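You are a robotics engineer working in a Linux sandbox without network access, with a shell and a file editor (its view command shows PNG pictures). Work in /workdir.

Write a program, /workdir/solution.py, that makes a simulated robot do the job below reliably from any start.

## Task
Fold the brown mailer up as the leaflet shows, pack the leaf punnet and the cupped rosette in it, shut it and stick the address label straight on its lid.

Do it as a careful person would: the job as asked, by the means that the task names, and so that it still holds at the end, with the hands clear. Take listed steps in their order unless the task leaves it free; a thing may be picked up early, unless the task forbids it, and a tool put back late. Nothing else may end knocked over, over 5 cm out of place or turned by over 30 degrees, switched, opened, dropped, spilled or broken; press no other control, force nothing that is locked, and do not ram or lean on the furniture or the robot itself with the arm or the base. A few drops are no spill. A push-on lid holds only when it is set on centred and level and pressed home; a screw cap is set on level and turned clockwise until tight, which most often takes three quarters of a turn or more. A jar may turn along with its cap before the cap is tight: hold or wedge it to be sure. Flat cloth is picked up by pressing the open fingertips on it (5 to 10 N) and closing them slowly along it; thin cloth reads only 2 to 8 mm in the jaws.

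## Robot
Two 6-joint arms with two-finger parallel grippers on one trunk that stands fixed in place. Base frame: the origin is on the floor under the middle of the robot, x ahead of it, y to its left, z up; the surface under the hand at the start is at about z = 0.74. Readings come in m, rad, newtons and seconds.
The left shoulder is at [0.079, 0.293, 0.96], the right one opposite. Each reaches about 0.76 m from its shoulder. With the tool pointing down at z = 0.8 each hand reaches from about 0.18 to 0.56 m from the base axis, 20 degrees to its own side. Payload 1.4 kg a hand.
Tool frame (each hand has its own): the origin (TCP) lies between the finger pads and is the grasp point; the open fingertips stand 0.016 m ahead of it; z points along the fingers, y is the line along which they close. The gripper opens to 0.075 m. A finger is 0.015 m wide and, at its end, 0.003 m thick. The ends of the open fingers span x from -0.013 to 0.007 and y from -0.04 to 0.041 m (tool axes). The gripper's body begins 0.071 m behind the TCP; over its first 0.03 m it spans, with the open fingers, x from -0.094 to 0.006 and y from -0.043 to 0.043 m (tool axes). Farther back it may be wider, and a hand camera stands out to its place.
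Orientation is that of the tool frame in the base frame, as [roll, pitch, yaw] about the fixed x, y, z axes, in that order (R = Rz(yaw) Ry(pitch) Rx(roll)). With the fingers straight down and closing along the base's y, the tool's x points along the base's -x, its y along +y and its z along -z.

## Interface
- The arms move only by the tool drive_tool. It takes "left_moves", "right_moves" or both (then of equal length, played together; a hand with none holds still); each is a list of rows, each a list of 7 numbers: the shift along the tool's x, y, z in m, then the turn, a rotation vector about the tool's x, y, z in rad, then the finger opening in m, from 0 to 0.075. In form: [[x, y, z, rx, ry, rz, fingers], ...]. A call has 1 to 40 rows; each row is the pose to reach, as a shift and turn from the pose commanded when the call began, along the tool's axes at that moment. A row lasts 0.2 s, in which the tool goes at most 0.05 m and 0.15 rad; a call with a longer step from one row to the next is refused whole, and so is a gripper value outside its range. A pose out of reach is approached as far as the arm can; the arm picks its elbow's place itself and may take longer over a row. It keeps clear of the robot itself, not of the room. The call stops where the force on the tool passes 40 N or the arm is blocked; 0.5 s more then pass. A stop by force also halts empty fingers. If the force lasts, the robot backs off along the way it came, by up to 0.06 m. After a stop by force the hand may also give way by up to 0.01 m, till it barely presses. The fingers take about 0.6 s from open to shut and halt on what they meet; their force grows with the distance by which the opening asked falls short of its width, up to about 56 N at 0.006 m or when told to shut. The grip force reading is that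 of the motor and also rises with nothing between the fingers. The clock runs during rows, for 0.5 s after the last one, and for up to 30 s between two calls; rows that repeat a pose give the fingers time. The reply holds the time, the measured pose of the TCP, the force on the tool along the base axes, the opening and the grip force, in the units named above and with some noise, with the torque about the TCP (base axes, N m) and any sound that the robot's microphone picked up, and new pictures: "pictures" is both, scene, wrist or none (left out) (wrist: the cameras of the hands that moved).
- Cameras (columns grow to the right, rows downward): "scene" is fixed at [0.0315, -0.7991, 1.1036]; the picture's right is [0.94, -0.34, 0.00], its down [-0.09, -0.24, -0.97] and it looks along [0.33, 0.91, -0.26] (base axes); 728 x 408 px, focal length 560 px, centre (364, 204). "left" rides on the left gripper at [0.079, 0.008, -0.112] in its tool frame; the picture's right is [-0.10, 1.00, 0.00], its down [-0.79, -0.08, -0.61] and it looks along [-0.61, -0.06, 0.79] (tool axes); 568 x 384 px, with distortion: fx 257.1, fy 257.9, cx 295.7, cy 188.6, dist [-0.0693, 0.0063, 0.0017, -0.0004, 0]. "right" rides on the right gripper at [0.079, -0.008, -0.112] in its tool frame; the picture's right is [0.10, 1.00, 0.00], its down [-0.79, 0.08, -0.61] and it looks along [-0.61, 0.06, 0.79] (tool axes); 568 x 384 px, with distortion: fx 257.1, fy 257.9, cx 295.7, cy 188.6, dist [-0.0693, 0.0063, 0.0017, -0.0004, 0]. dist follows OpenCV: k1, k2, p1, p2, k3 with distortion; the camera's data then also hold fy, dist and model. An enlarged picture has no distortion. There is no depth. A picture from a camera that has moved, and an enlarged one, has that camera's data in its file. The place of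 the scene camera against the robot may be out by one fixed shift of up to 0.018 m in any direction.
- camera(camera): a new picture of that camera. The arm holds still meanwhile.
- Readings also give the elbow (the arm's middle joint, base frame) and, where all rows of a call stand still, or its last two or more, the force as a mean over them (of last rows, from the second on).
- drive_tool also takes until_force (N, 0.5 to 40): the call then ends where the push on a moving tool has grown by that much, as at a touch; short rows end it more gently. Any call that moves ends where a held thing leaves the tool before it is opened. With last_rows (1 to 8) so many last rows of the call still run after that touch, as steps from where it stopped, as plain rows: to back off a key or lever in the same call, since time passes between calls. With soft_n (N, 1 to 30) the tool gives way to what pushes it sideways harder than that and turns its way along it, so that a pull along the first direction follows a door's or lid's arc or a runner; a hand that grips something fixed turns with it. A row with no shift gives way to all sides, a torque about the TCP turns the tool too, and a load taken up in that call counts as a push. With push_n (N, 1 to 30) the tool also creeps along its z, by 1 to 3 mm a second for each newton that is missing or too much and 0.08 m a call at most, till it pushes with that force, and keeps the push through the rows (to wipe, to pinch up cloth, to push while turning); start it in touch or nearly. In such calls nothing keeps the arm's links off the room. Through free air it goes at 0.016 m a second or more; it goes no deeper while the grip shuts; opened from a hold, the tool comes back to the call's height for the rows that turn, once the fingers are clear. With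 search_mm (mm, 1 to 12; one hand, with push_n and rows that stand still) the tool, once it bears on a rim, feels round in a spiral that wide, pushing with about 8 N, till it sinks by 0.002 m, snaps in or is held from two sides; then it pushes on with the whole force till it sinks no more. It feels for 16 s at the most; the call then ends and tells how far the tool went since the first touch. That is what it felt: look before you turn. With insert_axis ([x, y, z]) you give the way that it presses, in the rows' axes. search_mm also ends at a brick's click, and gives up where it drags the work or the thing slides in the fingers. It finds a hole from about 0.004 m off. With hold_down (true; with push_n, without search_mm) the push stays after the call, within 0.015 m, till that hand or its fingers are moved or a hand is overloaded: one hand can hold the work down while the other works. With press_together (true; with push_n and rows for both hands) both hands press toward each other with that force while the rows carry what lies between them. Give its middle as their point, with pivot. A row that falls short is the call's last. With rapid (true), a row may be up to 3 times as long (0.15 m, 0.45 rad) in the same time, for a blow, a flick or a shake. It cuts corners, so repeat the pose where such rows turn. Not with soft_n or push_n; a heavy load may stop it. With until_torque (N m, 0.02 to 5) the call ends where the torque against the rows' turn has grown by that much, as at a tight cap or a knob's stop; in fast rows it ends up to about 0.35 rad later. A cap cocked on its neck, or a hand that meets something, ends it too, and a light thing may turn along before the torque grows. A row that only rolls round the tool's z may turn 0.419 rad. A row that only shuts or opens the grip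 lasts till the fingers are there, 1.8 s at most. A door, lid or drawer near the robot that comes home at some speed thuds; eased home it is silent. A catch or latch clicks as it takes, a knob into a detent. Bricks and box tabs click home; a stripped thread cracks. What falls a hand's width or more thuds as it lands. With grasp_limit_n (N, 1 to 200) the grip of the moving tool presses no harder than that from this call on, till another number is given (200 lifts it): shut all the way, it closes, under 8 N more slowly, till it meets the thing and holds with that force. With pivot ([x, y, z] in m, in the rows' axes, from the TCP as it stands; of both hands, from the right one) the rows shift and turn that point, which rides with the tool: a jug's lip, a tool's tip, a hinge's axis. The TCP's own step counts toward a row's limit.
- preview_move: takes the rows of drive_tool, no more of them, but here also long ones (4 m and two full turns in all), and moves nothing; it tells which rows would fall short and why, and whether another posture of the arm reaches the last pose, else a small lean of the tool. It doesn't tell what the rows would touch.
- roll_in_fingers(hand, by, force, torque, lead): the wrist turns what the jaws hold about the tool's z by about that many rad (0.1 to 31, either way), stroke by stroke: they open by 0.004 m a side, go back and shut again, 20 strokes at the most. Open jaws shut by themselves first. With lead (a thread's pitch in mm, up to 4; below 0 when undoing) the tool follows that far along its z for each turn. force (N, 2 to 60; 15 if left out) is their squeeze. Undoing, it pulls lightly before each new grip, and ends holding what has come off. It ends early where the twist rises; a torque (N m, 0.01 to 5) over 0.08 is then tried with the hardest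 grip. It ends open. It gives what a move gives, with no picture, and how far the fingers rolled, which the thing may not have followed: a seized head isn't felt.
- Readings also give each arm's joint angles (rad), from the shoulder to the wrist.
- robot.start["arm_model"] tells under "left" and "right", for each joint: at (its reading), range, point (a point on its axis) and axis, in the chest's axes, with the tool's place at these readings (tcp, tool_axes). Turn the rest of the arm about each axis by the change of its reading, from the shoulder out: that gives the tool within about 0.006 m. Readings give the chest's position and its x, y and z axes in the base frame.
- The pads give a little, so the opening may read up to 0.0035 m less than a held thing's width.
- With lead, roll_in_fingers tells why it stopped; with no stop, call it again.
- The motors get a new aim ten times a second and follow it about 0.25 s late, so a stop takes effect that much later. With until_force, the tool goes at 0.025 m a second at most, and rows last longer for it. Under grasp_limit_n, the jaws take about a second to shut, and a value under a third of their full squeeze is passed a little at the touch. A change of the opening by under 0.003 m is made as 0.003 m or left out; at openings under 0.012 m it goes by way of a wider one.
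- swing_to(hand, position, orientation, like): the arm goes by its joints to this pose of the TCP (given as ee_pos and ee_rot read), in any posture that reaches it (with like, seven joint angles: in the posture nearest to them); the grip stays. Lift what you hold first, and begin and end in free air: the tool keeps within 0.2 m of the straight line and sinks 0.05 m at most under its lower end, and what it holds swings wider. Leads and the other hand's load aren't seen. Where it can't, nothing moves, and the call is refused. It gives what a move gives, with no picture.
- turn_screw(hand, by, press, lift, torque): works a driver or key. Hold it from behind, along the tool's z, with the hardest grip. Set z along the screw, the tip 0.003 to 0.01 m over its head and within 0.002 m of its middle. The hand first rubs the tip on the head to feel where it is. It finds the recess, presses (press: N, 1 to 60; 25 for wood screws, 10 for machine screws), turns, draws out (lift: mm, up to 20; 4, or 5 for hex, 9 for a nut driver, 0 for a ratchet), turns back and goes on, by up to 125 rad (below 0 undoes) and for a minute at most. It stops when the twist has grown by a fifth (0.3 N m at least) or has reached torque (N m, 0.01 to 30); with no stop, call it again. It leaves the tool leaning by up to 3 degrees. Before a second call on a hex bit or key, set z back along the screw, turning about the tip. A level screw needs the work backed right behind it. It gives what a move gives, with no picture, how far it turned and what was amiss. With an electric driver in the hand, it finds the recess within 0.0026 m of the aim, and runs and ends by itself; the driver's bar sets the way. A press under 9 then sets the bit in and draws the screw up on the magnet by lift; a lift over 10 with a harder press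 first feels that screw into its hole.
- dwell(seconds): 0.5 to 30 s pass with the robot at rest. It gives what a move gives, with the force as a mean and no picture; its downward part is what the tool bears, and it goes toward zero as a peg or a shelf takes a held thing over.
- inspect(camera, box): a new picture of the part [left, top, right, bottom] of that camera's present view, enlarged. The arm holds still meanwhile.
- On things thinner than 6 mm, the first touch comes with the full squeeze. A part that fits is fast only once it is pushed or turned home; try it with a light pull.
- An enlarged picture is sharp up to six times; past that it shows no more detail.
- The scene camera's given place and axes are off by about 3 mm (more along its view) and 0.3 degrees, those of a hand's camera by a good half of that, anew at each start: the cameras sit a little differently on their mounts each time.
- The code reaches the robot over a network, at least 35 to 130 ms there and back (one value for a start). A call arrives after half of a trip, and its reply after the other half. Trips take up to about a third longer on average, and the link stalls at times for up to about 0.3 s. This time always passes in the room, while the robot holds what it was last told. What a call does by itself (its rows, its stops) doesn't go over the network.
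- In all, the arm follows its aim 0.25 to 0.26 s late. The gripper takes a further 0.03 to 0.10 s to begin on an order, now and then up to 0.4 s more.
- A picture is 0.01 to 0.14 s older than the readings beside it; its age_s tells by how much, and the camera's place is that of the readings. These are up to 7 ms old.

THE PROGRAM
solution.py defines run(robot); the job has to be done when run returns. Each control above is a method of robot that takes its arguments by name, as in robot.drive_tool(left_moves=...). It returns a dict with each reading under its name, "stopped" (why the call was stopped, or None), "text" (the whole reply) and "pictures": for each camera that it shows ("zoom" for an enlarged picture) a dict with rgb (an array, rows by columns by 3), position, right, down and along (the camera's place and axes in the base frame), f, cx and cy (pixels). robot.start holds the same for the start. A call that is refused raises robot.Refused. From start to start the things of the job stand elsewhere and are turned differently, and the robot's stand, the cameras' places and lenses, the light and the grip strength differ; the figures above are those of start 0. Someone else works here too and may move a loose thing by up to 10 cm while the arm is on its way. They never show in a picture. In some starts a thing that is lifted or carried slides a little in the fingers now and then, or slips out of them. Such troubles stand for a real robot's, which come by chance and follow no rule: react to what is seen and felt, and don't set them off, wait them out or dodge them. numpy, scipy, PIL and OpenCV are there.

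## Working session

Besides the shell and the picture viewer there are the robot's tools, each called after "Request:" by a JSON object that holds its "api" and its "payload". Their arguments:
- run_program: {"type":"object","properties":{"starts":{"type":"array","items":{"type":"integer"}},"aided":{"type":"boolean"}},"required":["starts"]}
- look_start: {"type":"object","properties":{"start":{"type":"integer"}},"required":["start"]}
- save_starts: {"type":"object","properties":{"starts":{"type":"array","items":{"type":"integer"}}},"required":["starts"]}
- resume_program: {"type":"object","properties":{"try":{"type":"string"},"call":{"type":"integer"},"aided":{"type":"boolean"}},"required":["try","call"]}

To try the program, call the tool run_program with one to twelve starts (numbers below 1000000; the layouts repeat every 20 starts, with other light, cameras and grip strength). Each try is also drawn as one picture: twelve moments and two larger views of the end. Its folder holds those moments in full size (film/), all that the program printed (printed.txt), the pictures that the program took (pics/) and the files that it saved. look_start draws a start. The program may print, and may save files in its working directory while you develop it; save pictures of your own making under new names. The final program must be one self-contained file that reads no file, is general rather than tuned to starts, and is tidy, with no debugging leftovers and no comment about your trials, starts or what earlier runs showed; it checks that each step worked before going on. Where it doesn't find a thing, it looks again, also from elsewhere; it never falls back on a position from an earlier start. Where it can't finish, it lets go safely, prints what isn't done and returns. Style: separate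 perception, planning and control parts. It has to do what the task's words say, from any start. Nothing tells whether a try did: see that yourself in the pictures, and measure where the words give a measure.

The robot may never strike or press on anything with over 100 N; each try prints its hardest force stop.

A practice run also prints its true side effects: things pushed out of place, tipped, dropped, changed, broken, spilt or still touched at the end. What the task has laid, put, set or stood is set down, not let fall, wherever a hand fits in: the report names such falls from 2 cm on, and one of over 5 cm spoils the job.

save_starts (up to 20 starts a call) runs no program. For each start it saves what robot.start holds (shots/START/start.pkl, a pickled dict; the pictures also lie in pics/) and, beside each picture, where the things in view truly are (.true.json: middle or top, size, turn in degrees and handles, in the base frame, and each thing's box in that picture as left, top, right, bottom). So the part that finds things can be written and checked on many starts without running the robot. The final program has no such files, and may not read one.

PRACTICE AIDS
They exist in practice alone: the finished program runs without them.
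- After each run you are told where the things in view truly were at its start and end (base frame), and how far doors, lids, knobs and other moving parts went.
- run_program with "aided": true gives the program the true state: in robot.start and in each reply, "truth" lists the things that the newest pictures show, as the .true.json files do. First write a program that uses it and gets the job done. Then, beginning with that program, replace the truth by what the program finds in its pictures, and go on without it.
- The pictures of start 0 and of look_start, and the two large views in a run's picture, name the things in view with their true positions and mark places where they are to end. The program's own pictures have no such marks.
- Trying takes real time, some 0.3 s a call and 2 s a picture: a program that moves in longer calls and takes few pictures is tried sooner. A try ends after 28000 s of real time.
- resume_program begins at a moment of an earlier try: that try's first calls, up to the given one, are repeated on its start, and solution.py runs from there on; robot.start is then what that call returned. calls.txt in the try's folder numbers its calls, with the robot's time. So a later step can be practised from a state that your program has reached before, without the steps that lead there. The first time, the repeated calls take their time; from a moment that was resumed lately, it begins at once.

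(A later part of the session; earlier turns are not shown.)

```bash
cd /workdir/src; cat g_folds.py i_lid.py
```

```text
# ======================================================================
# Planning: the folds. Each is a list of keys for the hand on the given side of the mailer.
# ======================================================================

SETTING_TIME = 12


class Spring:
    """How far to fold a crease so that it stays at some angle: it keeps a share of what is beyond its elastic range."""

    ELASTIC, FARTHEST = 9, 160

    def __init__(self):
        self.shares, self.folds = [0.67], {}

    def top_for(self, name, rest):
        top, rested = self.folds.get(name, (self.ELASTIC, 0))
        return min(top + (rest - rested) / np.median(self.shares), self.FARTHEST)

    def note(self, name, top, rest):
        if 0.5 < rest / (top - self.ELASTIC) < 0.85:
            self.folds[name] = top, rest
            self.shares.append(rest / (top - self.ELASTIC))


def grasp_ways(mailer, panel, into, spread):
    """Orientations with the pads on a panel's faces, pointing about along `into` in the flat blank's axes."""
    tilt = rot_z(-yaw_of(mailer.pose)) @ mailer.poses()[panel][:3, :3]
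    z = unit(into)
    ways = tilt @ rot_z(np.arange(-spread, spread + 1, 6) * DEG) @ np.column_stack([np.cross(Z, z), Z, z])
    return np.concatenate([ways, ways @ rot_z(np.pi)])


ASTRIDE = (rot_x(np.arange(-24, 49, 3) * DEG)[:, None] @ rot_y(np.array([-6, 0, 6]) * DEG)
           @ rot_z(np.pi / 2) @ DOWN).reshape(-1, 3, 3)


BOTH_TIPS = (rot_z(np.arange(0, 360, 15) * DEG)[:, None] @ rot_y(np.arange(-45, 46, 9) * DEG) @ DOWN).reshape(-1, 3, 3)


def edge_way(side, trace, lean, bow):
    """The pads stand along the heading `trace` and lean across it; given for the right hand."""
    R = rot_z(trace * DEG) @ rot_x(lean * DEG) @ DOWN @ rot_y(-bow * DEG)
    return np.diag([SIDE[side], 1, 1]) @ R @ np.diag([1, SIDE[side], 1])


def hold_down(mailer, panel, u, v, opening):
    """Press a panel on the table with both fingertips."""
    def key(w, push=0, **options):
        return Key(mailer, panel, (u, v, w), (0, 0, -push), opening, BOTH_TIPS, **options)

    return [key(55), key(1.5, rows=10, rigid=True), key(1.5, 24, rows=4, rigid=True), key(1.5, 24, rigid=True)]


def scoop_back(mailer, side):
    """Raise the back of the flat blank: a pad pushes on the edge of the wing, lifts it by friction and slips under."""
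    s = SIDE[side]
    inward = heading(252 * DEG) * [s, 1, 1]

    def key(angle, way, pinch, lift, deep, rows, above=0, stop=True, **options):
        return Key(mailer.folded(back=angle), side + " wing", [92 * s, 194.5, above - 1.2] + deep * inward,
                   pinch * inward + lift * Z, 75, edge_way(side, *way), (-5.2, -s * 37.5, 0), rows, stop, **options)

    first = (182, 10, 0)
    keys = [key(0, first, 0, 0, -8, 1, 25), key(0, first, 0, 0, -8, 4, 5, settle=True), key(0, first, 0, -2, -8, 4),
            key(0, first, 6, -1, 0, 6, stop=False), key(0, first, 6, -1, 0, 2), key(8, first, 6, 1, 0, 7),
            key(8, (180, 12, 30), 6, 1, 0, 8), key(8, (148, 22, 30), 5, 1, 0, 8), key(16, (148, 22, 30), 3.5, 1.5, 0, 4),
            key(30, (148, 22, 30), 3, 1.5, 3, 6), key(50, (155, 22, 30), 2, 1, 10, 7),
            key(70, (160, 22, 30), 0.5, 1.2, 20, 8, wait=SETTING_TIME), key(50, (155, 22, 30), 0, 0, 10, 6, stop=False),
            key(24, (150, 22, 30), 0, 0, 0, 6, stop=False)]
    away = key(24, (150, 22, 30), 0, 0, -10, 6, 35)
    away.point[0] += s * 70 * MM
    return keys + [away]


def rocked(mailer):
    """The blank with its raised back pressed flat, so that its front stands off the table."""
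    angle = min(mailer.angles["back"] - 3 * DEG, 28 * DEG)
    return Mailer(mailer.pose @ PANELS["back"].fold(-angle), mailer.angles | {"back": angle})


def rock(mailer, side):
    """Rock the blank: one fingertip presses just behind the back crease, and the base comes up against the other."""
    s, blank, behind = SIDE[side], rocked(mailer), 14
    angle = blank.angles["back"]
    ahead = np.sqrt(77.5 ** 2 - (behind * np.sin(angle)) ** 2) - behind * np.cos(angle)
    way = edge_way(side, 180, np.arctan2(ahead * np.sin(angle), behind + ahead * np.cos(angle)) / DEG, 42)

    def key(w, push=0, **options):
        return Key(blank, "back", (45 * s, 49 + behind, w), (0, 0, -push), 75, way, (4, -s * 38.7, 0), **options)

    return [key(47), key(1.5, rows=10), key(1.5, 24, rows=4), key(1.5, 24)]


def sweep_front(mailer, side):
    """Fold the front wall of the rocked blank by its edge."""
    s, blank, start = SIDE[side], rocked(mailer), mailer.angles["front"] / DEG

    def key(angle, pinch, lift, opening, rows, point=(45, -112.9, -1.5), way=(180, -12, 20), up=22, **options):
        return Key(blank.folded(front=angle), "front", np.multiply(point, (s, 1, 1)), (0, pinch, lift), opening,
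                   edge_way(side, *way), (0, s * opening / 2, -up), rows, **options)

    top = partial(key, 100, 0, 3.5, 24, way=(180, -5, 25), up=18)
    return [key(start, 0, 0, 50, 1, (45, -140, 23)), key(start, 0, 0, 50, 5, (45, -124, -8), settle=True),
            key(start, 3, 1, 50, 5), key(start, 3, 2, 50, 2, stop=True), key(max(start, 30), 2.5, 3.5, 50, 6, stop=True),
            key(70, 0, 3.5, 36, 6), top(5), top(1, stop=True), key(70, 0, 1, 36, 5), key(30, 0, 0, 50, 6),
            key(30, 0, 0, 50, 6, (55, -165, 19))]


def push_back(mailer, side, top):
    """Fold the raised back wall to `top` and hold it there.

    At first the fingers' straight edge pushes on the lid's corner, as the wing would give way; then their tips move
    down to the wall itself.
    """
    s, start, lid = SIDE[side], mailer.degrees("back"), mailer.degrees("lid")
    ways = [rot_x(-lean * DEG) @ rot_y(s * bow * DEG) @ rot_z(np.pi / 2 + s * skew * DEG) @ DOWN
            for lean in range(-10, 31, 5) for bow in range(20, 41, 5) for skew in range(-20, 21, 10)]

    def corner(angle, u, v, deep, push=0, **options):
        bent = mailer.folded(back=angle, lid=max(lid, 9 * (push > 0)))
        return Key(bent, "lid", (s * u, v, 0), (-0.4 * s * push, -0.4 * push, push), 0, ways, (5, 0, -deep), **options)

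    def behind(angle, u, v, w, push=0, **options):
        return Key(mailer.folded(back=angle), "back", (s * u, v, w), (0, 0, push), **options)

    if start < 70:
        deep = min(20, 2.3 * start)
        keys = [corner(start, 95, 220, -25), corner(start, 92, 214, deep, settle=True), corner(start, 79, 207, deep, stop=True),
                *(corner(angle, 79, 203, 26, 1.5, rows=5, stop=True) for angle in (35, 50, 65, 80) if start + 8 < angle <= top)]
    else:
        keys = [behind(start, 130, 166, -30), behind(start, 80, 166, -14)]
    if top < 90:
        keys[-1].wait = SETTING_TIME
        return keys + [corner(28, 82, 207, 20), corner(28, 95, 220, 20), corner(28, 100, 220, -30)]
    stages = [(95, 76, 170, -4, 1.5), (112, 66, 135, -4, 2), (130, 55, 102, -3, 3)]
    return [*keys, *(behind(*stage, stop=True) for stage in stages), behind(top, 55, 98, -3, 4),
            behind(top, 55, 98, -3, 4, rows=2, wait=SETTING_TIME), *(behind(*stage[:4], stage[4] / 2) for stage in stages[::-1]),
            behind(84, 95, 160, -22), behind(84, 150, 160, -28)]


def take_front(mailer, side):
    """Pinch the front wall, which stands it upright."""
    s, angle = SIDE[side], min(mailer.angles["front"], np.pi / 2)
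    v = -49 - (64 * np.cos(angle) + 33 / np.tan(angle)) / 2
    ways = grasp_ways(mailer.folded(front=90), "front", Y, 48)
    ways = ways[ways[:, 0, 2] * s < -0.45]
    taken = Mailer(mailer.pose @ shift([0, (v + 49) * MM, 0]), mailer.angles).folded(front=90)
    u, opening = (38, 36) if mailer.angles[side + " outer"] > 1 else (48, 56)
    return [Key(mailer, "base", (s * (u + 20), v, 83), opening=opening, ways=ways),
            Key(mailer, "base", (s * u, v, 33), opening=opening, ways=ways, rigid=True, rows=8),
            Key(taken, "base", (s * u, -49, 33), ways=ways, rigid=True, rows=8)]


def fold_ear(mailer, side, wall, top):
    """Push an ear far round with one finger while the other backs its wall, so that it springs back square."""
    name, s, t = f"{side} {wall} ear", SIDE[side], 1 if wall == "back" else -1
    start = mailer.angles[name] / DEG
    ways = np.array([rot_z(s * t * skew * DEG) @ rot_y(s * by * DEG) @ rot_z((1 - s * t) * np.pi / 2) @ DOWN
                     for skew in range(-6, 31, 6) for by in range(6, 55, 3)])

    def key(angle, radius, height, opening, w=-2, push=0, **options):
        return Key(mailer.folded(**{name: angle}), name, (s * (80 + radius), t * (49 + height), w), (0, 0, push),
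                   opening, ways, (0, -s * opening / 2, 0), **options)

    sweep = [key(*stage, push=2) for stage in ((0, 37, 14, 38), (28, 39, 19, 38), (50, 38, 24, 38), (75, 35, 27, 39),
                                               (100, 31, 29, 36)) if stage[0] > start - 1]
    gap = 2 + 24 * np.sin(top * DEG)
    return [key(start, 62, 50, 38, -14), key(start, 37, 14, 38, -10), *sweep,
            key(125, 26, 29, 26, push=2, rows=3, stop=True), key(top, 24, 28, gap, push=2, rows=5),
            key(top, 24, 28, gap, push=2, rows=2, wait=SETTING_TIME), key(125, 26, 27, 26, push=1, rows=5),
            key(100, 28, 25, 34, -3), key(90, 30, 25, 38, -14), key(90, 30, 55, 38, -45)]


def side_key(mailer, side, angles, radius, v, w, push=0, drag=0, opening=0, **options):
    """A fingertip lies behind the inner wall; of open jaws it is the inner one."""
    s = SIDE[side]
    if opening:
        options |= {"ways": ASTRIDE, "tool": (0, s * opening / 2, 0)}
    folded = mailer.folded(**dict(zip(side_parts(side), angles)))
    return Key(folded, side + " inner", (s * (153.1 + radius), v, w), (s * drag, 0, push), opening, **options)


def roll_side(mailer, side):
    """Sweep the raised side flap up, roll it in over the ears and bring the jaws round it; or go on from where it is."""
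    key, start = partial(side_key, mailer, side), [mailer.degrees(name) for name in side_parts(side)]
    closing = [key((91, 72, 55), 44, -6, -3, 2, 1, 60, stop=True), key((90, 75, 80), 42, -5, -3, 2, 0.5, 36, rows=5, stop=True),
               key((90, 85, 88), 40, -5, -1.5, opening=18, rows=5, stop=True)]
    if sum(start) > 235:
        return [key(start, -20, -5, -14, opening=36), key(start, 40, -5, -14, opening=36), closing[-1]]
    if sum(start) > 100:
        return [key(start, 20, -8, -30, opening=66), key(start, 24, -8, -3, opening=66, settle=True), key(start, 24, -8, -1.5, 2, 1, 66, rows=3),
                key((91, start[1], start[2]), 30, -8, -1.5, 3, 2, 66, rows=8, stop=True), *closing]
    return [key((7, 0, 0), 78, -34, -11), key((7, 0, 0), 50, -34, -9, stop=True),
            key((35, 0, 0), 47, -20, -10, 1.5), key((60, 0, 0), 42, -12, -4, 1.5), key((91, 0, 0), 38, -8, -3, 2),
            key((91, 20, 0), 38, -8, -3, 3, opening=1), key((91, 30, 0), 39, -8, -3, 3, opening=66, rows=12, stop=True),
            key((91, 55, 10), 42, -8, -3, 3, 1, 66), key((91, 70, 25), 45, -8, -3, 3, 1, 66, stop=True), *closing]


def press_ridge(mailer, side, force):
    """Leave the side wall and press its ridge home."""
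    s = SIDE[side]

    def key(v, w, opening, push=0, **options):
        return Key(mailer, "base", (s * 80, v, w), (0, 0, -push), opening, ASTRIDE, **options)

    return [key(-5, 20, 30), key(-12, 80, 30, rows=6), key(-12, 80, 0, rows=4), key(-10, 65, 0, rows=4),
            key(-10, 65, 0, force, rows=4), key(-10, 65, 0, force, rows=3, stop=True), key(-10, 66, 0, rows=2),
            key(-25, 100, 0)]


# ======================================================================
# Planning: the lid
# ======================================================================

LID_TILT = 60


def take_lid(mailer, side):
    """Pinch the upper corner of the lid, to steady it for the far wing, and then tilt it for the other hand."""
    s, start = SIDE[side], mailer.angles["lid"] / DEG

    def key(angle, u=48, v=197, down=0, opening=0, **options):
        folded = mailer.folded(lid=angle)
        ways = grasp_ways(folded, "lid", (-s * 0.56, -0.83, 0), 18)
        return Key(folded, "lid", (s * u, v, 0), -down * folded.poses()["lid"][2, :3], opening,
                   ways[s * ways[:, 0, 0] > 0], **({"rigid": True} | options))

    return [key(start, 90, 266, opening=34, rigid=False), key(start, opening=34, rows=8, settle=True),
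            key(start, rows=4), key(start, down=9, rows=4, stop=True), key((start + LID_TILT) / 2), key(LID_TILT)]


def fold_wing(mailer, side, top):
    """Push a wing far round with one finger, the other backing the lid."""
    name, s = side + " wing", SIDE[side]
    start = mailer.angles[name] / DEG
    ways = np.array([rot_z(s * skew * DEG) @ rot_y(s * by * DEG) @ rot_z((1 - s) * np.pi / 2) @ DOWN
                     for skew in range(-6, 31, 6) for by in range(40, 71, 5)])

    def key(angle, radius, height, opening, w=-2, push=0, **options):
        return Key(mailer.folded(**{name: angle}), name, (s * (72.2 + radius), 111.6 + height, w), (0, 0, push),
                   opening, ways, (0, -s * opening / 2, 0), **options)

    sweep = [key(22, 44, 43, 46, push=3.5, rows=5), key(44, 45, 44, 46, push=3, rows=5, stop=True),
             key(64, 45, 46, 46, push=2.5, rows=4, stop=True), key(84, 41, 50, 44, push=2.5, rows=4), key(102, 35, 54, 39, push=2)]
    sweep = [step for step in sweep if step.mailer.angles[name] > start * DEG]
    gap = 2 + 28 * np.sin(top * DEG)
    return [key(start, 75, 55, 46, -16), key(start, 43, 42, 46, -12, settle=True), *sweep,
            key(125, 30, 55, 29, push=2, rows=3, stop=True), key(top, 28, 55, gap, push=2, rows=5),
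            key(top, 28, 55, gap, push=2, rows=2, wait=SETTING_TIME), key(125, 30, 55, 29, push=1, rows=5),
            key(100, 32, 55, 38, -3), key(90, 34, 55, 42, -14), key(90, 34, 65, 42, -65)]


def jaws_along_v(side, tilt):
    """Orientations whose jaws close in the mailer's v-w plane, the far finger higher by the tilt."""
    return rot_x(tilt) @ rot_y(SIDE[side] * np.arange(20, 39, 6) * DEG) @ rot_z((1 + SIDE[side]) * np.pi / 2) @ DOWN


def lower_lid(mailer, side):
    """Take the tilted lid over and push it on till its flap lies on the front wall."""
    s, start, flat = SIDE[side], mailer.angles["lid"] / DEG, jaws_along_v(side, 0)

    def key(angle, u, v, w, down=0, **options):
        folded = mailer.folded(lid=angle)
        return Key(folded, "lid", (s * u, v, w), -down * folded.poses()["lid"][2, :3], **options)

    return [key(start, 35, 180, -40), key(start, 22, 173, -9, settle=True), key(start + 2, 20, 173, -1.5, 2, rows=3, stop=True),
            key(74, 20, 173, -1.5, 3, stop=True),
            key(87, 20, 173, -1.5, 4, ways=flat), key(87, 20, 173, -1.5, 4, ways=flat, rows=2, wait=4)]


def astride_tuck(mailer, side, lid, tuck, down=0, push=0, over_lid=0, over_tuck=0, **options):
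    """One finger lies on or over the lid, and the other on or over its flap."""
    s, folded = SIDE[side], mailer.folded(lid=lid, tuck=tuck)
    poses = folded.placed(np.eye(4)).poses()
    points = {"lid": np.array([20 * s, 173, -1.5 - over_lid]), "tuck": np.array([20 * s, 245 if push else 241, -1.5 - over_tuck])}
    across = apply(poses["lid"], points["lid"] * MM) - apply(poses["tuck"], points["tuck"] * MM)
    opening = np.linalg.norm(across) / MM
    panel, finger = ("tuck", s) if push else ("lid", -s)
    return Key(folded, panel, points[panel], push * (Z - 0.3 * Y) - down * poses[panel][2, :3], opening,
               jaws_along_v(side, np.arctan2(across[2], across[1])), (0, finger * opening / 2, 0), **options)


def bend_tuck(mailer, side):
    """With one finger holding the lid down, the other bends the flap down round the front wall."""
    key = partial(astride_tuck, mailer, side)
    raised = key(87, 0, 4, over_tuck=12, rows=10, stop=True)
    shut = Key(raised.mailer, "lid", raised.point / MM, raised.push, 1, jaws_along_v(side, -12 * DEG), rows=4)
    return [shut, raised, key(87, 0, 20, rows=4, stop=True), key(87, 12, 26, rows=4), key(87, 34, 24, rows=6, stop=True),
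            key(87, 10, 3, over_tuck=8, rows=6), key(65, 15, over_lid=10, over_tuck=5), key(50, 15, over_lid=25, over_tuck=15)]


def back_box(mailer, side):
    """Set a finger behind the back wall, in line with the other hand's."""
    u = -20 * SIDE[side]
    return [Key(mailer, "back", (u, 135, -35)), Key(mailer, "back", (u, 101, -12), settle=True),
            Key(mailer, "back", (u, 101, -4), rows=3, stop=True)]


def fold_tuck(mailer, side):
    """Push the end of the bent flap toward the lid's hinge, so that it folds far round and the lid stays up."""
    s, start = SIDE[side], (mailer.angles["lid"] / DEG, mailer.angles["tuck"] / DEG)

    def key(lid, tuck, tilt, push=0, dip=0, clear=0, above=0, **options):
        folded = mailer.folded(lid=lid, tuck=tuck)
        force = push * rot_x(-dip * DEG)[:, 1] @ folded.placed(np.eye(4)).poses()["tuck"][:3, :3]
        return Key(folded, "tuck", (20 * s, 265, -1.5), force, 0, jaws_along_v(side, tilt * DEG),
                   (0, -s * (4.5 + clear), above - 14), **options)

    sweep = [key(*stage, rows=5, stop=True) for stage in ((60, 32, -8, 6, 20), (55, 55, -6, 6.5, 17), (48, 80, 0, 4.5, 17),
                                                          (40, 105, 10, 3.4, 17)) if stage[1] > start[1] + 5]
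    return [key(*start, -8, clear=30), key(*start, -8, clear=6, settle=True), key(*start, -8, 1.5, 20, rows=3), *sweep,
            key(37, 130, 16, 2.6, 17, rows=6, insist=True), key(38, 104, 12, 1.5, 10, rows=6),
            key(44, 66, 10, rows=6, stop=True), key(44, 66, 10, clear=25), key(44, 66, 10, clear=25, above=60)]


def tuck_in(mailer, side):
    """With the jaws astride, press the flap in till it will clear the front wall, and bring it down behind that."""
    key = partial(astride_tuck, mailer, side, stop=True)
    lid, tuck = mailer.angles["lid"] / DEG, mailer.angles["tuck"] / DEG
    return [key(lid, tuck, over_lid=30, over_tuck=30, stop=False), key(lid, tuck, over_lid=8, over_tuck=8, settle=True),
            key(44, 95, push=2, over_lid=5, rows=5), key(44, 118, push=2.5, over_lid=1, rows=6, insist=True),
            key(64, 114, down=2, push=2.8, rows=8), key(66, 100, 3, over_tuck=14, rows=5)]


def shut_lid(mailer, side, force):
    """Press the lid home with the finger that lies on it."""
    s = SIDE[side]

    def key(lid, down, w=-1.5, **options):
        folded = mailer.folded(lid=lid, tuck=180 - lid)
        return Key(folded, "lid", (20 * s, 176, w), -down * folded.poses()["lid"][2, :3], 57, jaws_along_v(side, -4 * DEG),
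                   (0, -s * 28.5, 0), **options)

    return [key(76, 3, rows=5), key(86, 5, rows=4, stop=True), key(90, force / 2, rows=4, stop=True), key(90, force, rows=4, stop=True),
            key(90, 0, rows=3), key(90, 0, -45)]


def press_lid(mailer, force):
    """Press the front of the nearly shut lid down."""
    start = mailer.degrees("lid")

    def key(lid, w, push=0, **options):
        return Key(mailer.folded(lid=lid, tuck=180 - lid), "lid", (0, 196, w), (0, 0, push), **options)

    return [key(start, -25), key(start, -4), key(90, -1.5, force, rows=6), key(90, -1.5, force, rows=4), key(90, -2, rows=3), key(90, -30)]
```

```bash
cd /workdir/src; cat a_geom.py b_box.py b_scene.py e_plan.py e_stroke.py
```

```text
import contextlib
import copy
import itertools
import re
from functools import partial

import cv2
import numpy as np
from scipy.optimize import least_squares
from scipy.spatial.distance import cdist
from scipy.spatial.transform import Rotation

# ======================================================================
# Geometry and arm kinematics
# ======================================================================

X, Y, Z = np.eye(3)
MM = 0.001
DEG = np.pi / 180
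HANDS = ("left", "right")
OTHER = {"left": "right", "right": "left"}


class Trouble(Exception):
    """A step cannot be done, or did not work."""


def unit(v):
    v = np.asarray(v, float)
    return v / np.linalg.norm(v)


def rot_about(k, angle):
    """Rotations about the k-th axis; like most functions here, for one angle or for an array of them."""
    i, j = (k + 1) % 3, (k + 2) % 3
    R = np.zeros(np.shape(angle) + (3, 3))
    R[..., k, k] = 1
    R[..., i, i] = R[..., j, j] = np.cos(angle)
    R[..., j, i] = np.sin(angle)
    R[..., i, j] = -R[..., j, i]
    return R


rot_x, rot_y, rot_z = (partial(rot_about, k) for k in range(3))


def from_rotvec(v):
    return cv2.Rodrigues(np.array(v, float))[0]


def to_rotvec(R):
    return Rotation.from_matrix(R).as_rotvec()


def pose(R, p):
    T = np.zeros(np.broadcast_shapes(np.shape(R)[:-2], np.shape(p)[:-1]) + (4, 4))
    T[..., :3, :3], T[..., :3, 3], T[..., 3, 3] = R, p, 1
    return T


def shift(p):
    return pose(np.eye(3), p)


def twist(x):
    """The pose made of the shift x[:3] and the rotation vector x[3:6]."""
    return pose(from_rotvec(x[3:6]), x[:3])


def untwist(T):
    return np.concatenate([T[..., :3, 3], to_rotvec(T[..., :3, :3])], -1)


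inv = np.linalg.inv


def level_pose(x, y, z, yaw):
    return pose(rot_z(yaw), np.stack(np.broadcast_arrays(x, y, z), -1))


def grid(*ranges):
    """All combinations of the values, one array for each range."""
    return [values.ravel() for values in np.meshgrid(*ranges)]


def apply(T, points):
    points = np.asarray(points, float)
    offset = T[..., None, :3, 3] if points.ndim > 1 else T[..., :3, 3]
    return points @ T[..., :3, :3].swapaxes(-1, -2) + offset


def heading(a):
    return np.array([np.cos(a), np.sin(a), 0.0])


def yaw_of(T):
    return np.arctan2(T[..., 1, 0], T[..., 0, 0])


def wrap(a):
    return (a + np.pi) % (2 * np.pi) - np.pi


DOWN = np.diag([-1.0, 1.0, -1.0])
SHOULDER = {"left": np.array([0.06, 0.3, 0.96]), "right": np.array([0.06, -0.3, 0.96])}
SHOULDER_OFFSET, UPPER_ARM, WRIST_LINK = 0.02, 0.264, 0.074
FOREARM, FOREARM_BEND = np.hypot(0.245, 0.06), np.arctan2(0.06, 0.245)
WRIST_TO_TCP = np.array([0.044, 0.0, 0.1663])
JOINT_LOW = np.array([-2.58, -1.535, FOREARM_BEND + 0.2, -1.535, 0.035, -2.059])
JOINT_HIGH = np.array([2.58, 2.059, 3.054, 1.535, 3.106, 2.059])
TIP = np.array([-0.001, 0.0, 0.016])


def chain(hand, q):
    """Points on the six joint axes, the axes, and the pose of the TCP."""
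    q1, q2, q3, q4, q5, q6 = np.moveaxis(q, -1, 0)
    turret = rot_z(q1)
    shoulder = SHOULDER[hand] + turret[..., 0] * SHOULDER_OFFSET
    elbow = shoulder + (turret @ rot_y(q2))[..., 2] * UPPER_ARM
    wrist = elbow + (turret @ rot_y(q2 + q3 - FOREARM_BEND))[..., 2] * FOREARM
    pitched = turret @ rot_y(q2 + q3 + q4 - np.pi)
    centre = wrist - pitched[..., 2] * WRIST_LINK
    yawed = pitched @ rot_x(np.pi / 2 - q5)
    R = yawed @ rot_z(-q6) @ DOWN
    points = np.stack([np.broadcast_to(SHOULDER[hand], centre.shape), shoulder, elbow, wrist, centre, centre], -2)
    directions = np.stack([turret[..., 2], *[turret[..., 1]] * 3, -pitched[..., 0], -yawed[..., 2]], -2)
    return points, directions, pose(R, centre + R @ WRIST_TO_TCP)


def forward(hand, q):
    return chain(hand, q)[2]


def jacobian(hand, q, point=TIP):
    points, directions, T = chain(hand, q)
    return np.vstack([np.cross(directions, apply(T, point) - points).T, directions.T])


def inverse(hand, T):
    """Joint angles for a pose of the TCP. Where the arm is too short, it is stretched toward the pose."""
    R = T[..., :3, :3]
    x, y, z = np.moveaxis(T[..., :3, 3] - R @ WRIST_TO_TCP - SHOULDER[hand], -1, 0)
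    turret = np.arctan2(y, x)
    local = rot_z(-turret) @ R
    yaw = -np.arcsin(np.clip(local[..., 1, 2], -1, 1))
    pitch = np.arctan2(-local[..., 0, 2], -local[..., 2, 2])
    out, up = np.hypot(x, y) - SHOULDER_OFFSET + WRIST_LINK * np.sin(pitch), z + WRIST_LINK * np.cos(pitch)
    bend = np.arccos(np.clip((out * out + up * up - UPPER_ARM ** 2 - FOREARM ** 2) / (2 * UPPER_ARM * FOREARM), -1, 1))
    q2 = np.arctan2(out, up) - np.arctan2(FOREARM * np.sin(bend), UPPER_ARM + FOREARM * np.cos(bend))
    q3 = bend + FOREARM_BEND
    rest = rot_x(yaw) @ rot_y(-pitch) @ local @ DOWN
    roll = -np.arctan2(rest[..., 1, 0], rest[..., 0, 0])
    return np.stack([turret, q2, q3, pitch + np.pi - q2 - q3, yaw + np.pi / 2, roll], -1)


def joint_margin(q):
    return np.minimum(q - JOINT_LOW, JOINT_HIGH - q).min(-1)


def gravity_torque(hand, q):
    """A rough figure for the torque that the arm's own weight puts on each joint."""
    points, directions, T = chain(hand, q)
    p, torque = np.moveaxis(points, -2, 0), np.zeros(np.shape(q))
    for mass, centre, count in ((1.5, (p[1] + p[2]) / 2, 2), (1.0, (p[2] + p[3]) / 2, 3), (0.8, p[4], 4),
                                (0.75, p[4] + 0.07 * T[..., :3, 2], 6)):
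        lever = centre[..., None, :] - points
        torque[..., :count] += 9.81 * mass * (directions[..., 1] * lever[..., 0] - directions[..., 0] * lever[..., 1])[..., :count]
    return torque


def read_pose(reply, hand):
    return pose(Rotation.from_euler("xyz", reply[hand + "_ee_rot"]).as_matrix(), reply[hand + "_ee_pos"])


def tip_pose(R, p, point=TIP):
    """The pose of the TCP that puts a point of the tool at p."""
    return pose(R, np.asarray(p, float) - R @ point)


def blend(A, B, t, point=TIP):
    """A pose between A and B, such that the given point of the tool goes straight."""
    R = A[:3, :3] @ from_rotvec(t * to_rotvec(A[:3, :3].T @ B[:3, :3]))
    return tip_pose(R, (1 - t) * apply(A, point) + t * apply(B, point), point)



# ======================================================================
# The mailer: panels on creases. Its frame has u to the right, v toward the lid and w up.
# ======================================================================

BACKING = 0.03
RIDGE, WALL_WIDTH = 0.08, 0.0098


class Panel:
    """A panel of the blank: its outline when flat, and the crease on which it folds up (given in mm)."""

    def __init__(self, parent, crease, outward, outline):
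        self.parent = parent
        self.outward = np.array([*outward, 0.0])
        self.axis = np.cross(self.outward, Z)
        self.crease = self.outward * crease * MM
        self.outline = np.c_[np.array(outline) * MM, np.zeros(len(outline))]
        self.slab, self.thick_slab = Slab(self.outline, CARD), Slab(self.outline, CARD + BACKING)

    def fold(self, angle):
        R = from_rotvec(self.axis * angle)
        return pose(R, self.crease - R @ self.crease)


def mirrored(half):
    return [*half, *((-u, v) for u, v in half[::-1])]


PANELS = {
    "base": Panel(None, 0, (0, 1), mirrored([(83.3, -49), (83.3, 49)])),
    "front": Panel("base", 49, (0, -1), mirrored([(80, -49), (80, -112.9), (11.5, -112.9), (8, -104)])),
    "back": Panel("base", 49, (0, 1), mirrored([(80, 49), (80, 112.9), (72.3, 112.9), (72.3, 111.6)])),
    "lid": Panel("back", 111.6, (0, 1), mirrored([(72.2, 111.6), (72.2, 206.4)])),
    "tuck": Panel("lid", 206.4, (0, 1), mirrored([(67.6, 206.4), (67.6, 245), (66.2, 251), (61.4, 258.6),
                                                  (54, 263.7), (48, 265)]))}
SIDE = {"left": -1, "right": 1}
for side_name, side_sign in SIDE.items():
    for part, holder, place, corners in (
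            ("outer", "base", 83.3, [(83.3, -50.6), (147.6, -50.6), (147.6, 50.6), (83.3, 50.6)]),
            ("top", side_name + " outer", 146.3, [(146.3, -46.5), (153.1, -46.5), (153.1, 46.5), (146.3, 46.5)]),
            ("inner", side_name + " top", 153.1, [(153.1, -46.5), (214.6, -43.7), (214.6, 43.7), (153.1, 46.5)]),
            ("front ear", "front", 80, [(80, -53.3), (80, -110.2), (100.3, -109.3), (125.1, -94.6), (125.1, -56.9),
                                        (121.3, -53.3)]),
            ("back ear", "back", 80, [(80, 53.3), (121.3, 53.3), (125.1, 56.9), (125.1, 94.6), (100.3, 109.3),
                                      (80, 110.2)]),
            ("wing", "lid", 72.2, [(72.2, 116.4), (81, 117.1), (90.6, 120.7), (106, 131.8), (126.3, 155.8),
                                   (126.3, 182.1), (72.2, 201.4)])):
        PANELS[f"{side_name} {part}"] = Panel(holder, place, (side_sign, 0), [(side_sign * u, v) for u, v in corners])
CREASES = list(PANELS)[1:]


def family(name):
    """A panel and all that hang on it."""
    return [name, *(member for child, panel in PANELS.items() if panel.parent == name for member in family(child))]


def side_parts(side):
    return family(side + " outer")


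class Mailer:
    """Where the mailer is, and how far each crease is folded."""

    def __init__(self, T, angles=None):
        self.pose = T
        self.angles = {name: 0.0 for name in PANELS} | (angles or {})

    def folded(self, **degrees):
        return Mailer(self.pose, self.angles | {name: angle * DEG for name, angle in degrees.items()})

    def placed(self, T):
        return Mailer(T, self.angles)

    def site(self):
        """Its pose without any tilt."""
        return level_pose(*self.pose[:2, 3], TABLE_TOP + CARD / 2, yaw_of(self.pose))

    def degrees(self, name):
        return self.angles[name] / DEG

    def toward(self, other, t):
        angles = {name: a + t * (other.angles[name] - a) for name, a in self.angles.items()}
        return Mailer(blend(self.pose, other.pose, t, np.zeros(3)), angles)

    def poses(self):
        """For each panel, what takes its points from the flat blank to the base frame."""
        poses = {None: self.pose}
        for name, panel in PANELS.items():
            poses[name] = poses[panel.parent] @ panel.fold(self.angles[name])
        return poses

    def boxes(self):
        poses = self.poses()
        return {name: (poses[name], panel.slab) for name, panel in PANELS.items()}


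# ======================================================================
# The things round the mailer
# ======================================================================

BOARD_TOP, FEEDER_TOP, LEAFLET_LEAN = 0.752, 0.815, 30 * DEG
LABEL_SIZE = np.array([62, 72]) * MM
SHAPES = {
    "leaflet": (pose(rot_x(-LEAFLET_LEAN), np.zeros(3)) @ shift([0, 0.01, 0.16]), cuboid(0.44, 0.02, 0.32)),
    "feeder": (shift([0, 0.047, -0.038]), cuboid(0.12, 0.118, 0.075)),
    "label": (np.eye(4), cuboid(*LABEL_SIZE, 0.002)),
    "board": (shift([0, 0, -0.006]), cuboid(0.13, 0.22, 0.012)),
    "punnet": (shift([0, 0, 0.0085]), cuboid(0.085, 0.052, 0.017)),
    "rosette": (shift([0, 0, 0.0115]), cuboid(0.048, 0.048, 0.023))}
EVERYTHING = [*SHAPES, "far side"]
UNEXPLORED = {"table top": (shift([0.5, 0, TABLE_TOP]), cuboid(2, 2, 0.17)),
              "far side": (level_pose(0.53, 0, TABLE_TOP, -np.pi / 2) @ SHAPES["leaflet"][0], cuboid(2, 0.02, 0.32))}


class Scene:
    """Where the mailer and the other things are, as far as is known."""

    def __init__(self):
        self.mailer = Mailer(level_pose(0.32, 0, TABLE_TOP + CARD / 2, -np.pi / 2))
        self.places = {}
        self.unexplored = set(UNEXPLORED)

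    def things(self, without=()):
        """The obstacles besides the mailer, and where there may be some that have not been seen yet."""
        places = self.places | ({"feeder": self.places["label"]} if "label" in self.places else {})
        found = {name: (T @ SHAPES[name][0], SHAPES[name][1]) for name, T in places.items()}
        found |= {name: UNEXPLORED[name] for name in self.unexplored}
        return {name: block for name, block in found.items() if name not in without}

    def level_at(self, T):
        """The height of what lies under a pose: the board or the table."""
        on_board = "board" not in self.places or (np.abs((inv(self.places["board"]) @ T)[:2, 3]) < [0.07, 0.115]).all()
        return BOARD_TOP if on_board else TABLE_TOP


# ======================================================================
# Planning: free ways for the arms
# ======================================================================

class Room:
    """What one arm has to keep clear of."""

    def __init__(self, hand, boxes, other_arm, opening):
        self.hand, self.other_arm, self.opening = hand, other_arm, opening
        self.blocks = Blocks(boxes)

    def gaps(self, q):
        balls = arm_balls(self.hand, q, self.opening)
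        return np.append(self.blocks.gaps(balls[:-5]), gap_between(balls, self.other_arm) - 0.03)

    def way(self, start, goal, room=0.015):
        """Joint angles from start to goal with free straight stretches between them."""
        near = [(q, np.minimum(self.gaps(q) - 0.002, room)) for q in (start, goal)]

        def free(q):
            need = np.minimum(*(least + 0.06 * np.abs(q - end).max() for end, least in near))
            return (self.gaps(q) >= np.minimum(need, room)).all()

        def joined(a, b):
            count = int(np.abs(b - a).max() / 0.035) + 1
            return all(free(a + (b - a) * k / count) for k in sorted(range(1, count + 1), key=lambda k: -(k & -k)))

        if joined(start, goal):
            return [goal]
        random = np.random.default_rng(0)
        trees = [[(start, None)], [(goal, None)]]
        for attempt in range(4000):
            grown, other = trees[attempt % 2], trees[1 - attempt % 2]
            aim = start + (goal - start) * random.uniform() + random.normal(size=6) * (0.25 + attempt / 3000)
            aim = np.clip(aim, JOINT_LOW + 0.1, JOINT_HIGH - 0.1)
            parent = min(grown, key=lambda node: np.linalg.norm(node[0] - aim))
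            q = parent[0] + (aim - parent[0]) * min(1, 0.4 / np.linalg.norm(aim - parent[0]))
            if joined(parent[0], q):
                grown.append((q, parent))
                meeting = min(other, key=lambda node: np.linalg.norm(node[0] - q))
                if joined(q, meeting[0]):
                    halves = [lineage(grown[-1]), lineage(meeting)][::1 - 2 * (attempt % 2)]
                    return straightened(halves[0][::-1] + halves[1], joined)
        raise Trouble(f"the {self.hand} arm finds no free way")


def lineage(node):
    return [] if node is None else [node[0]] + lineage(node[1])


def straightened(way, joined):
    """The way without its start and without the corners that can be cut."""
    kept, at = [], 0
    while at < len(way) - 1:
        at = next(k for k in range(len(way) - 1, at, -1) if k == at + 1 or joined(way[at], way[k]))
        kept.append(way[at])
    return kept


# ======================================================================
# Planning: strokes of a hand on the mailer
# ======================================================================

def orientation_grid(leans=90, rolls=24, widest=66 * DEG):
    """Evenly spread orientations of a tool that points more or less down."""
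    k = np.arange(leans)
    by, toward = np.arccos(1 - (1 - np.cos(widest)) * k / (leans - 1)), k * np.pi * (3 - np.sqrt(5))
    leaned = rot_z(toward) @ rot_y(by) @ rot_z(-toward)
    return (leaned[:, None] @ rot_z(np.arange(rolls) * 2 * np.pi / rolls) @ DOWN).reshape(-1, 3, 3)


ANY_WAY = orientation_grid()
TABLE = (shift([0.5, 0.0, TABLE_TOP - 0.1]), cuboid(2.0, 2.0, 0.2))


def shortage(have, want, scale):
    return (np.maximum(want - have, 0) / scale) ** 2


class Key:
    """A moment of a stroke: a point of the tool lies at a point of a panel and pushes.

    Lengths are in mm and forces in N, along the axes of the flat blank; `ways` are the tool's allowed orientations
    in the level frame of the mailer.
    """

    def __init__(self, mailer, panel, point, push=(0, 0, 0), opening=0, ways=ANY_WAY, tool=(0, 0, 0), rows=1,
                 stop=False, rigid=False, wait=0, settle=False, insist=False):
        self.mailer, self.panel, self.rows, self.rigid = mailer, panel, rows, rigid
        self.stop, self.wait, self.settle, self.insist = stop or settle or insist or wait > 0, wait, settle, insist
        self.point, self.push = np.array(point) * MM, np.array(push, float)
        self.opening, self.tool = opening * MM, TIP + np.array(tool) * MM
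        self.ways = rot_z(yaw_of(mailer.pose)) @ np.reshape(ways, (-1, 3, 3))
        self.reached, self.later_cost = False, 0

    def place(self):
        return apply(self.mailer.poses()[self.panel], self.point)

    def force(self):
        return self.mailer.poses()[self.panel][:3, :3] @ self.push

    def span(self):
        """The opening with which the hand is rated: what is held between the jaws is not in their way."""
        return max(self.opening, 0.022 * self.rigid)

    def poses(self):
        return tip_pose(self.ways, self.place(), self.tool)

    def cost(self, judge):
        return np.zeros(1) if self.reached else judge.cost(self.poses(), self.span(), self.slabs()) + self.later_cost

    def slabs(self):
        """The panels as obstacles. Those being touched are thickened on their far side, so nothing goes through."""
        slabs = self.mailer.boxes()
        if self.opening == 0 and abs(self.point[2]) > CARD / 3:
            for name in family(self.panel):
                if name == self.panel or abs(self.mailer.angles[name]) < 20 * DEG and self.panel != "base":
                    slabs[name] = slabs[name][0] @ shift(-np.sign(self.point[2]) * BACKING / 2 * Z), PANELS[name].thick_slab
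        return slabs

    def toward(self, other, t):
        """The moment a fraction t of the way to the other key."""
        between = copy.copy(other)
        between.mailer = self.mailer.toward(other.mailer, t)
        point = self.point if self.panel == other.panel else apply(inv(self.mailer.poses()[other.panel]), self.place())
        push = self.force() @ self.mailer.poses()[other.panel][:3, :3]
        between.point, between.push = point + t * (other.point - point), push + t * (other.push - push)
        between.opening = self.opening + t * (other.opening - self.opening)
        between.tool = self.tool + t * (other.tool - self.tool)
        between.stop = other.stop and t == 1
        return between


class Judge:
    """Rates poses of one hand: 0 is comfortable and clear of everything, a few is tight, 100 or more will not do."""

    def __init__(self, arm, things, other_arm):
        self.arm, self.other_arm = arm, other_arm
        self.things = Blocks(TRUNK | things)

    def parts(self, poses, opening, slabs):
        """The costs of each pose by cause; `slabs` are the panels, which only the fingertips may come near."""
        q = inverse(self.arm.hand, poses)
        margin = joint_margin(q - self.arm.calibration.values[:6])
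        costs = {"joints": shortage(margin, 0.3, 0.12) + 100 * (margin < 0.06),
                 "stretch": shortage(q[:, 2] - FOREARM_BEND, 1.1, 0.25)}
        live = np.flatnonzero(margin >= 0.06)
        if len(live) == 0:
            return costs
        balls = arm_balls(self.arm.hand, q[live], opening)
        tips = apply(poses[live], TIP + np.outer([-0.5, 0.5], Y) * opening)
        from_tips = np.linalg.norm(balls[:, :, None, :3] - tips[:, None], axis=3).min(2)
        padded = balls + np.clip(0.16 * from_tips - 5 * MM, -5 * MM, 8 * MM)[..., None] * [0, 0, 0, 1]
        panels = Blocks({"table": TABLE} | slabs)
        found = dict(zip(panels.names, shortage(panels.gaps(padded[:, :-5]), 0, 3 * MM)))
        gaps = self.things.gaps(balls[:, :-5])
        found |= zip(self.things.names, shortage(gaps, 15 * MM, 6 * MM) + 100 * (gaps < 2 * MM))
        gap = gap_between(balls, self.other_arm)
        found["other arm"] = shortage(gap, 35 * MM, 10 * MM) + 100 * (gap < 10 * MM)
        for name, cost in found.items():
            costs[name] = np.zeros(len(poses))
            costs[name][live] = cost
        return costs

    def cost(self, poses, opening, slabs):
        return sum(self.parts(poses, opening, slabs).values()) + 0.5 * (1 + poses[:, 2, 2])


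class Stroke:
    """The rows of a stroke through its keys, with the tool turned the best way at each."""

    def __init__(self, judge, keys, step=0.008):
        self.hand = judge.arm.hand
        chosen, self.cost = self._best_ways(judge, keys)
        self.corners = list(zip(chosen, keys))
        self.rows = self.corners[:1]
        for A, B, a, b in zip(chosen, chosen[1:], keys, keys[1:]):
            way = 2 * np.linalg.norm(a.toward(b, 0.5).place() - a.place())
            turn = np.abs(inverse(self.hand, A) - inverse(self.hand, B)).max()
            count = max(b.rows, int(max(way / step, turn / 0.09) + 0.5))
            for t in np.arange(1, count + 1) / count:
                key = a.toward(b, t)
                self.rows.append((tip_pose(blend(A, B, t)[:3, :3], key.place(), key.tool), key))
        self.cost += 100 * (judge.arm.margin(np.array([T for T, _ in self.rows])).min() < 0.01)

    def _best_ways(self, judge, keys, kept=250):
        layers, total, before, best = [], None, None, None
        for key in keys:
            poses, cost = key.poses(), key.cost(judge)
            best = best if key.rigid and layers else np.argsort(cost)[:kept]
            q, cost, parents = inverse(self.hand, poses[best]), cost[best], None
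            if total is not None:
                moves = total + 2 * ((q[:, None] - before) ** 2).sum(2) + 1e4 * key.rigid * (1 - np.eye(len(q), len(before)))
                parents, cost = moves.argmin(1), cost + moves.min(1)
            layers.append((poses[best], parents))
            total, before = cost, q
        at, chosen = total.argmin(), []
        for poses, parents in layers[::-1]:
            chosen.insert(0, poses[at])
            at = None if parents is None else parents[at]
        return chosen, total.min()

    def samples(self, count=10):
        return [self.rows[int(k)] for k in np.linspace(0, len(self.rows) - 1, count)]

    def swept(self, move=np.eye(4)):
        """Balls that fill the room which the arm and the moving panels need, were the mailer moved so."""
        arm = [arm_balls(self.hand, inverse(self.hand, move @ T), key.opening) for T, key in self.samples()]
        points = np.array([borders(key.mailer)[0, ::6] for _, key in self.samples(16)])
        moving = points[np.linalg.norm(points - points[0], axis=2) > 0.03]
        return np.vstack([*arm, np.pad(apply(move, moving), ((0, 0), (0, 1)), constant_values=-0.014)])

    def parts(self):
        """The rows from one stop to the next."""
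        ends = [k + 1 for k, (_, key) in enumerate(self.rows[:-1]) if k and key.stop]
        return [self.rows[a:b] for a, b in zip([0] + ends, ends + [None])]


# ======================================================================
# Planning: where the mailer should lie for the next strokes, and how to drag it there
# ======================================================================

SITES = level_pose(*grid(np.arange(0.29, 0.445, 0.0125), np.arange(-0.2, 0.201, 0.02), TABLE_TOP + CARD / 2,
                         np.arange(-115, -64, 5) * DEG))
UPRIGHT = orientation_grid(14, 12, 36 * DEG)


def crowding(mailer, moves, things):
    """The cost of the mailer's nearness to the things, after each of the moves."""
    points = np.pad(borders(mailer)[0, ::7], ((0, 0), (0, 1)))
    return shortage(things.gaps(moved_balls(moves, points)), 14 * MM, 5 * MM).sum(0)


def choose_site(mailer, strokes, usual, judges):
    """The best site for strokes planned at the usual one, even if the mailer ends a little off it, and its cost."""
    here, sites, things = mailer.site(), SITES, judges["left"].things
    cost = 6 * np.linalg.norm(sites[:, :2, 3] - here[:2, 3], axis=1) + np.abs(wrap(yaw_of(sites) - yaw_of(here)))
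    cost += (np.linalg.norm(sites[:, :2, 3] - usual[:2, 3], axis=1) / 0.12) ** 2 + (wrap(yaw_of(sites) - yaw_of(usual)) / 0.3) ** 2
    for every, errors, kept in ((4, [0], 160), (1, [-0.006, 0.006], 60)):
        more = np.zeros(len(sites))
        for stroke, error in itertools.product(strokes, errors):
            moves, corners = shift(error * X) @ sites @ inv(usual), stroke.corners[::every]
            costs = [judges[stroke.hand].cost(moves @ T, key.span(), {}) + crowding(key.mailer, moves, things) / 3 for T, key in corners]
            more += (2 * np.mean(costs, axis=0) + 0.5 * np.max(costs, axis=0)) / len(errors)
        best = np.argsort(cost + more)[:kept]
        sites, cost, more = sites[best], cost[best], more[best]
    ways = np.array([blend(here, site, t, np.zeros(3)) for site in sites for t in np.linspace(0, 1, 7)])
    on_the_way = crowding(mailer, ways @ inv(here), things).reshape(len(sites), -1)
    cost += more + 3 * np.maximum(on_the_way.max(1) - np.maximum(on_the_way[:, 0], 4), 0)
    return sites[cost.argmin()], cost.min()


def drag_holds(mailer, goal, judges):
    """For each hand, a pose in the mailer's frame at which its fingertip can press and take the blank to the goal."""
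    stages = [mailer.toward(mailer.placed(goal), t) for t in (0, 0.5, 1)]
    spots = [(45, 0), (115, 0), (180, 0)] + [(45, 80), (45, 160)] * bool(mailer.angles["back"] < 4 * DEG)
    options = {}
    for hand in HANDS:
        holds = np.concatenate([tip_pose(UPRIGHT, np.array([SIDE[hand] * u, v, 1.5]) * MM) for u, v in spots])
        cost = sum(judges[hand].cost(stage.pose @ holds, 0, stage.boxes())
                   + shortage(apply(stage.pose @ holds, TIP)[:, 0], 0.28, 0.01) for stage in stages)
        best = np.argsort(cost.reshape(len(spots), -1))[:, :3] + len(UPRIGHT) * np.arange(len(spots))[:, None]
        options[hand] = [(holds[k], cost[k], [arm_balls(hand, inverse(hand, stage.pose @ holds[k]), 0) for stage in stages])
                         for k in best.ravel()]

    def pair_cost(pair):
        (A, cost_a, balls_a), (B, cost_b, balls_b) = pair
        gap = min(map(gap_between, balls_a, balls_b))
        return cost_a + cost_b + shortage(gap, 0.04, 0.004) + shortage(np.linalg.norm(A[:3, 3] - B[:3, 3]), 0.22, 0.05)

    pair = min(itertools.product(*options.values()), key=pair_cost)
    if pair_cost(pair) > 100:
        raise Trouble("the hands cannot both reach the blank to drag it")
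    return {hand: option[0] for hand, option in zip(HANDS, pair)}
```

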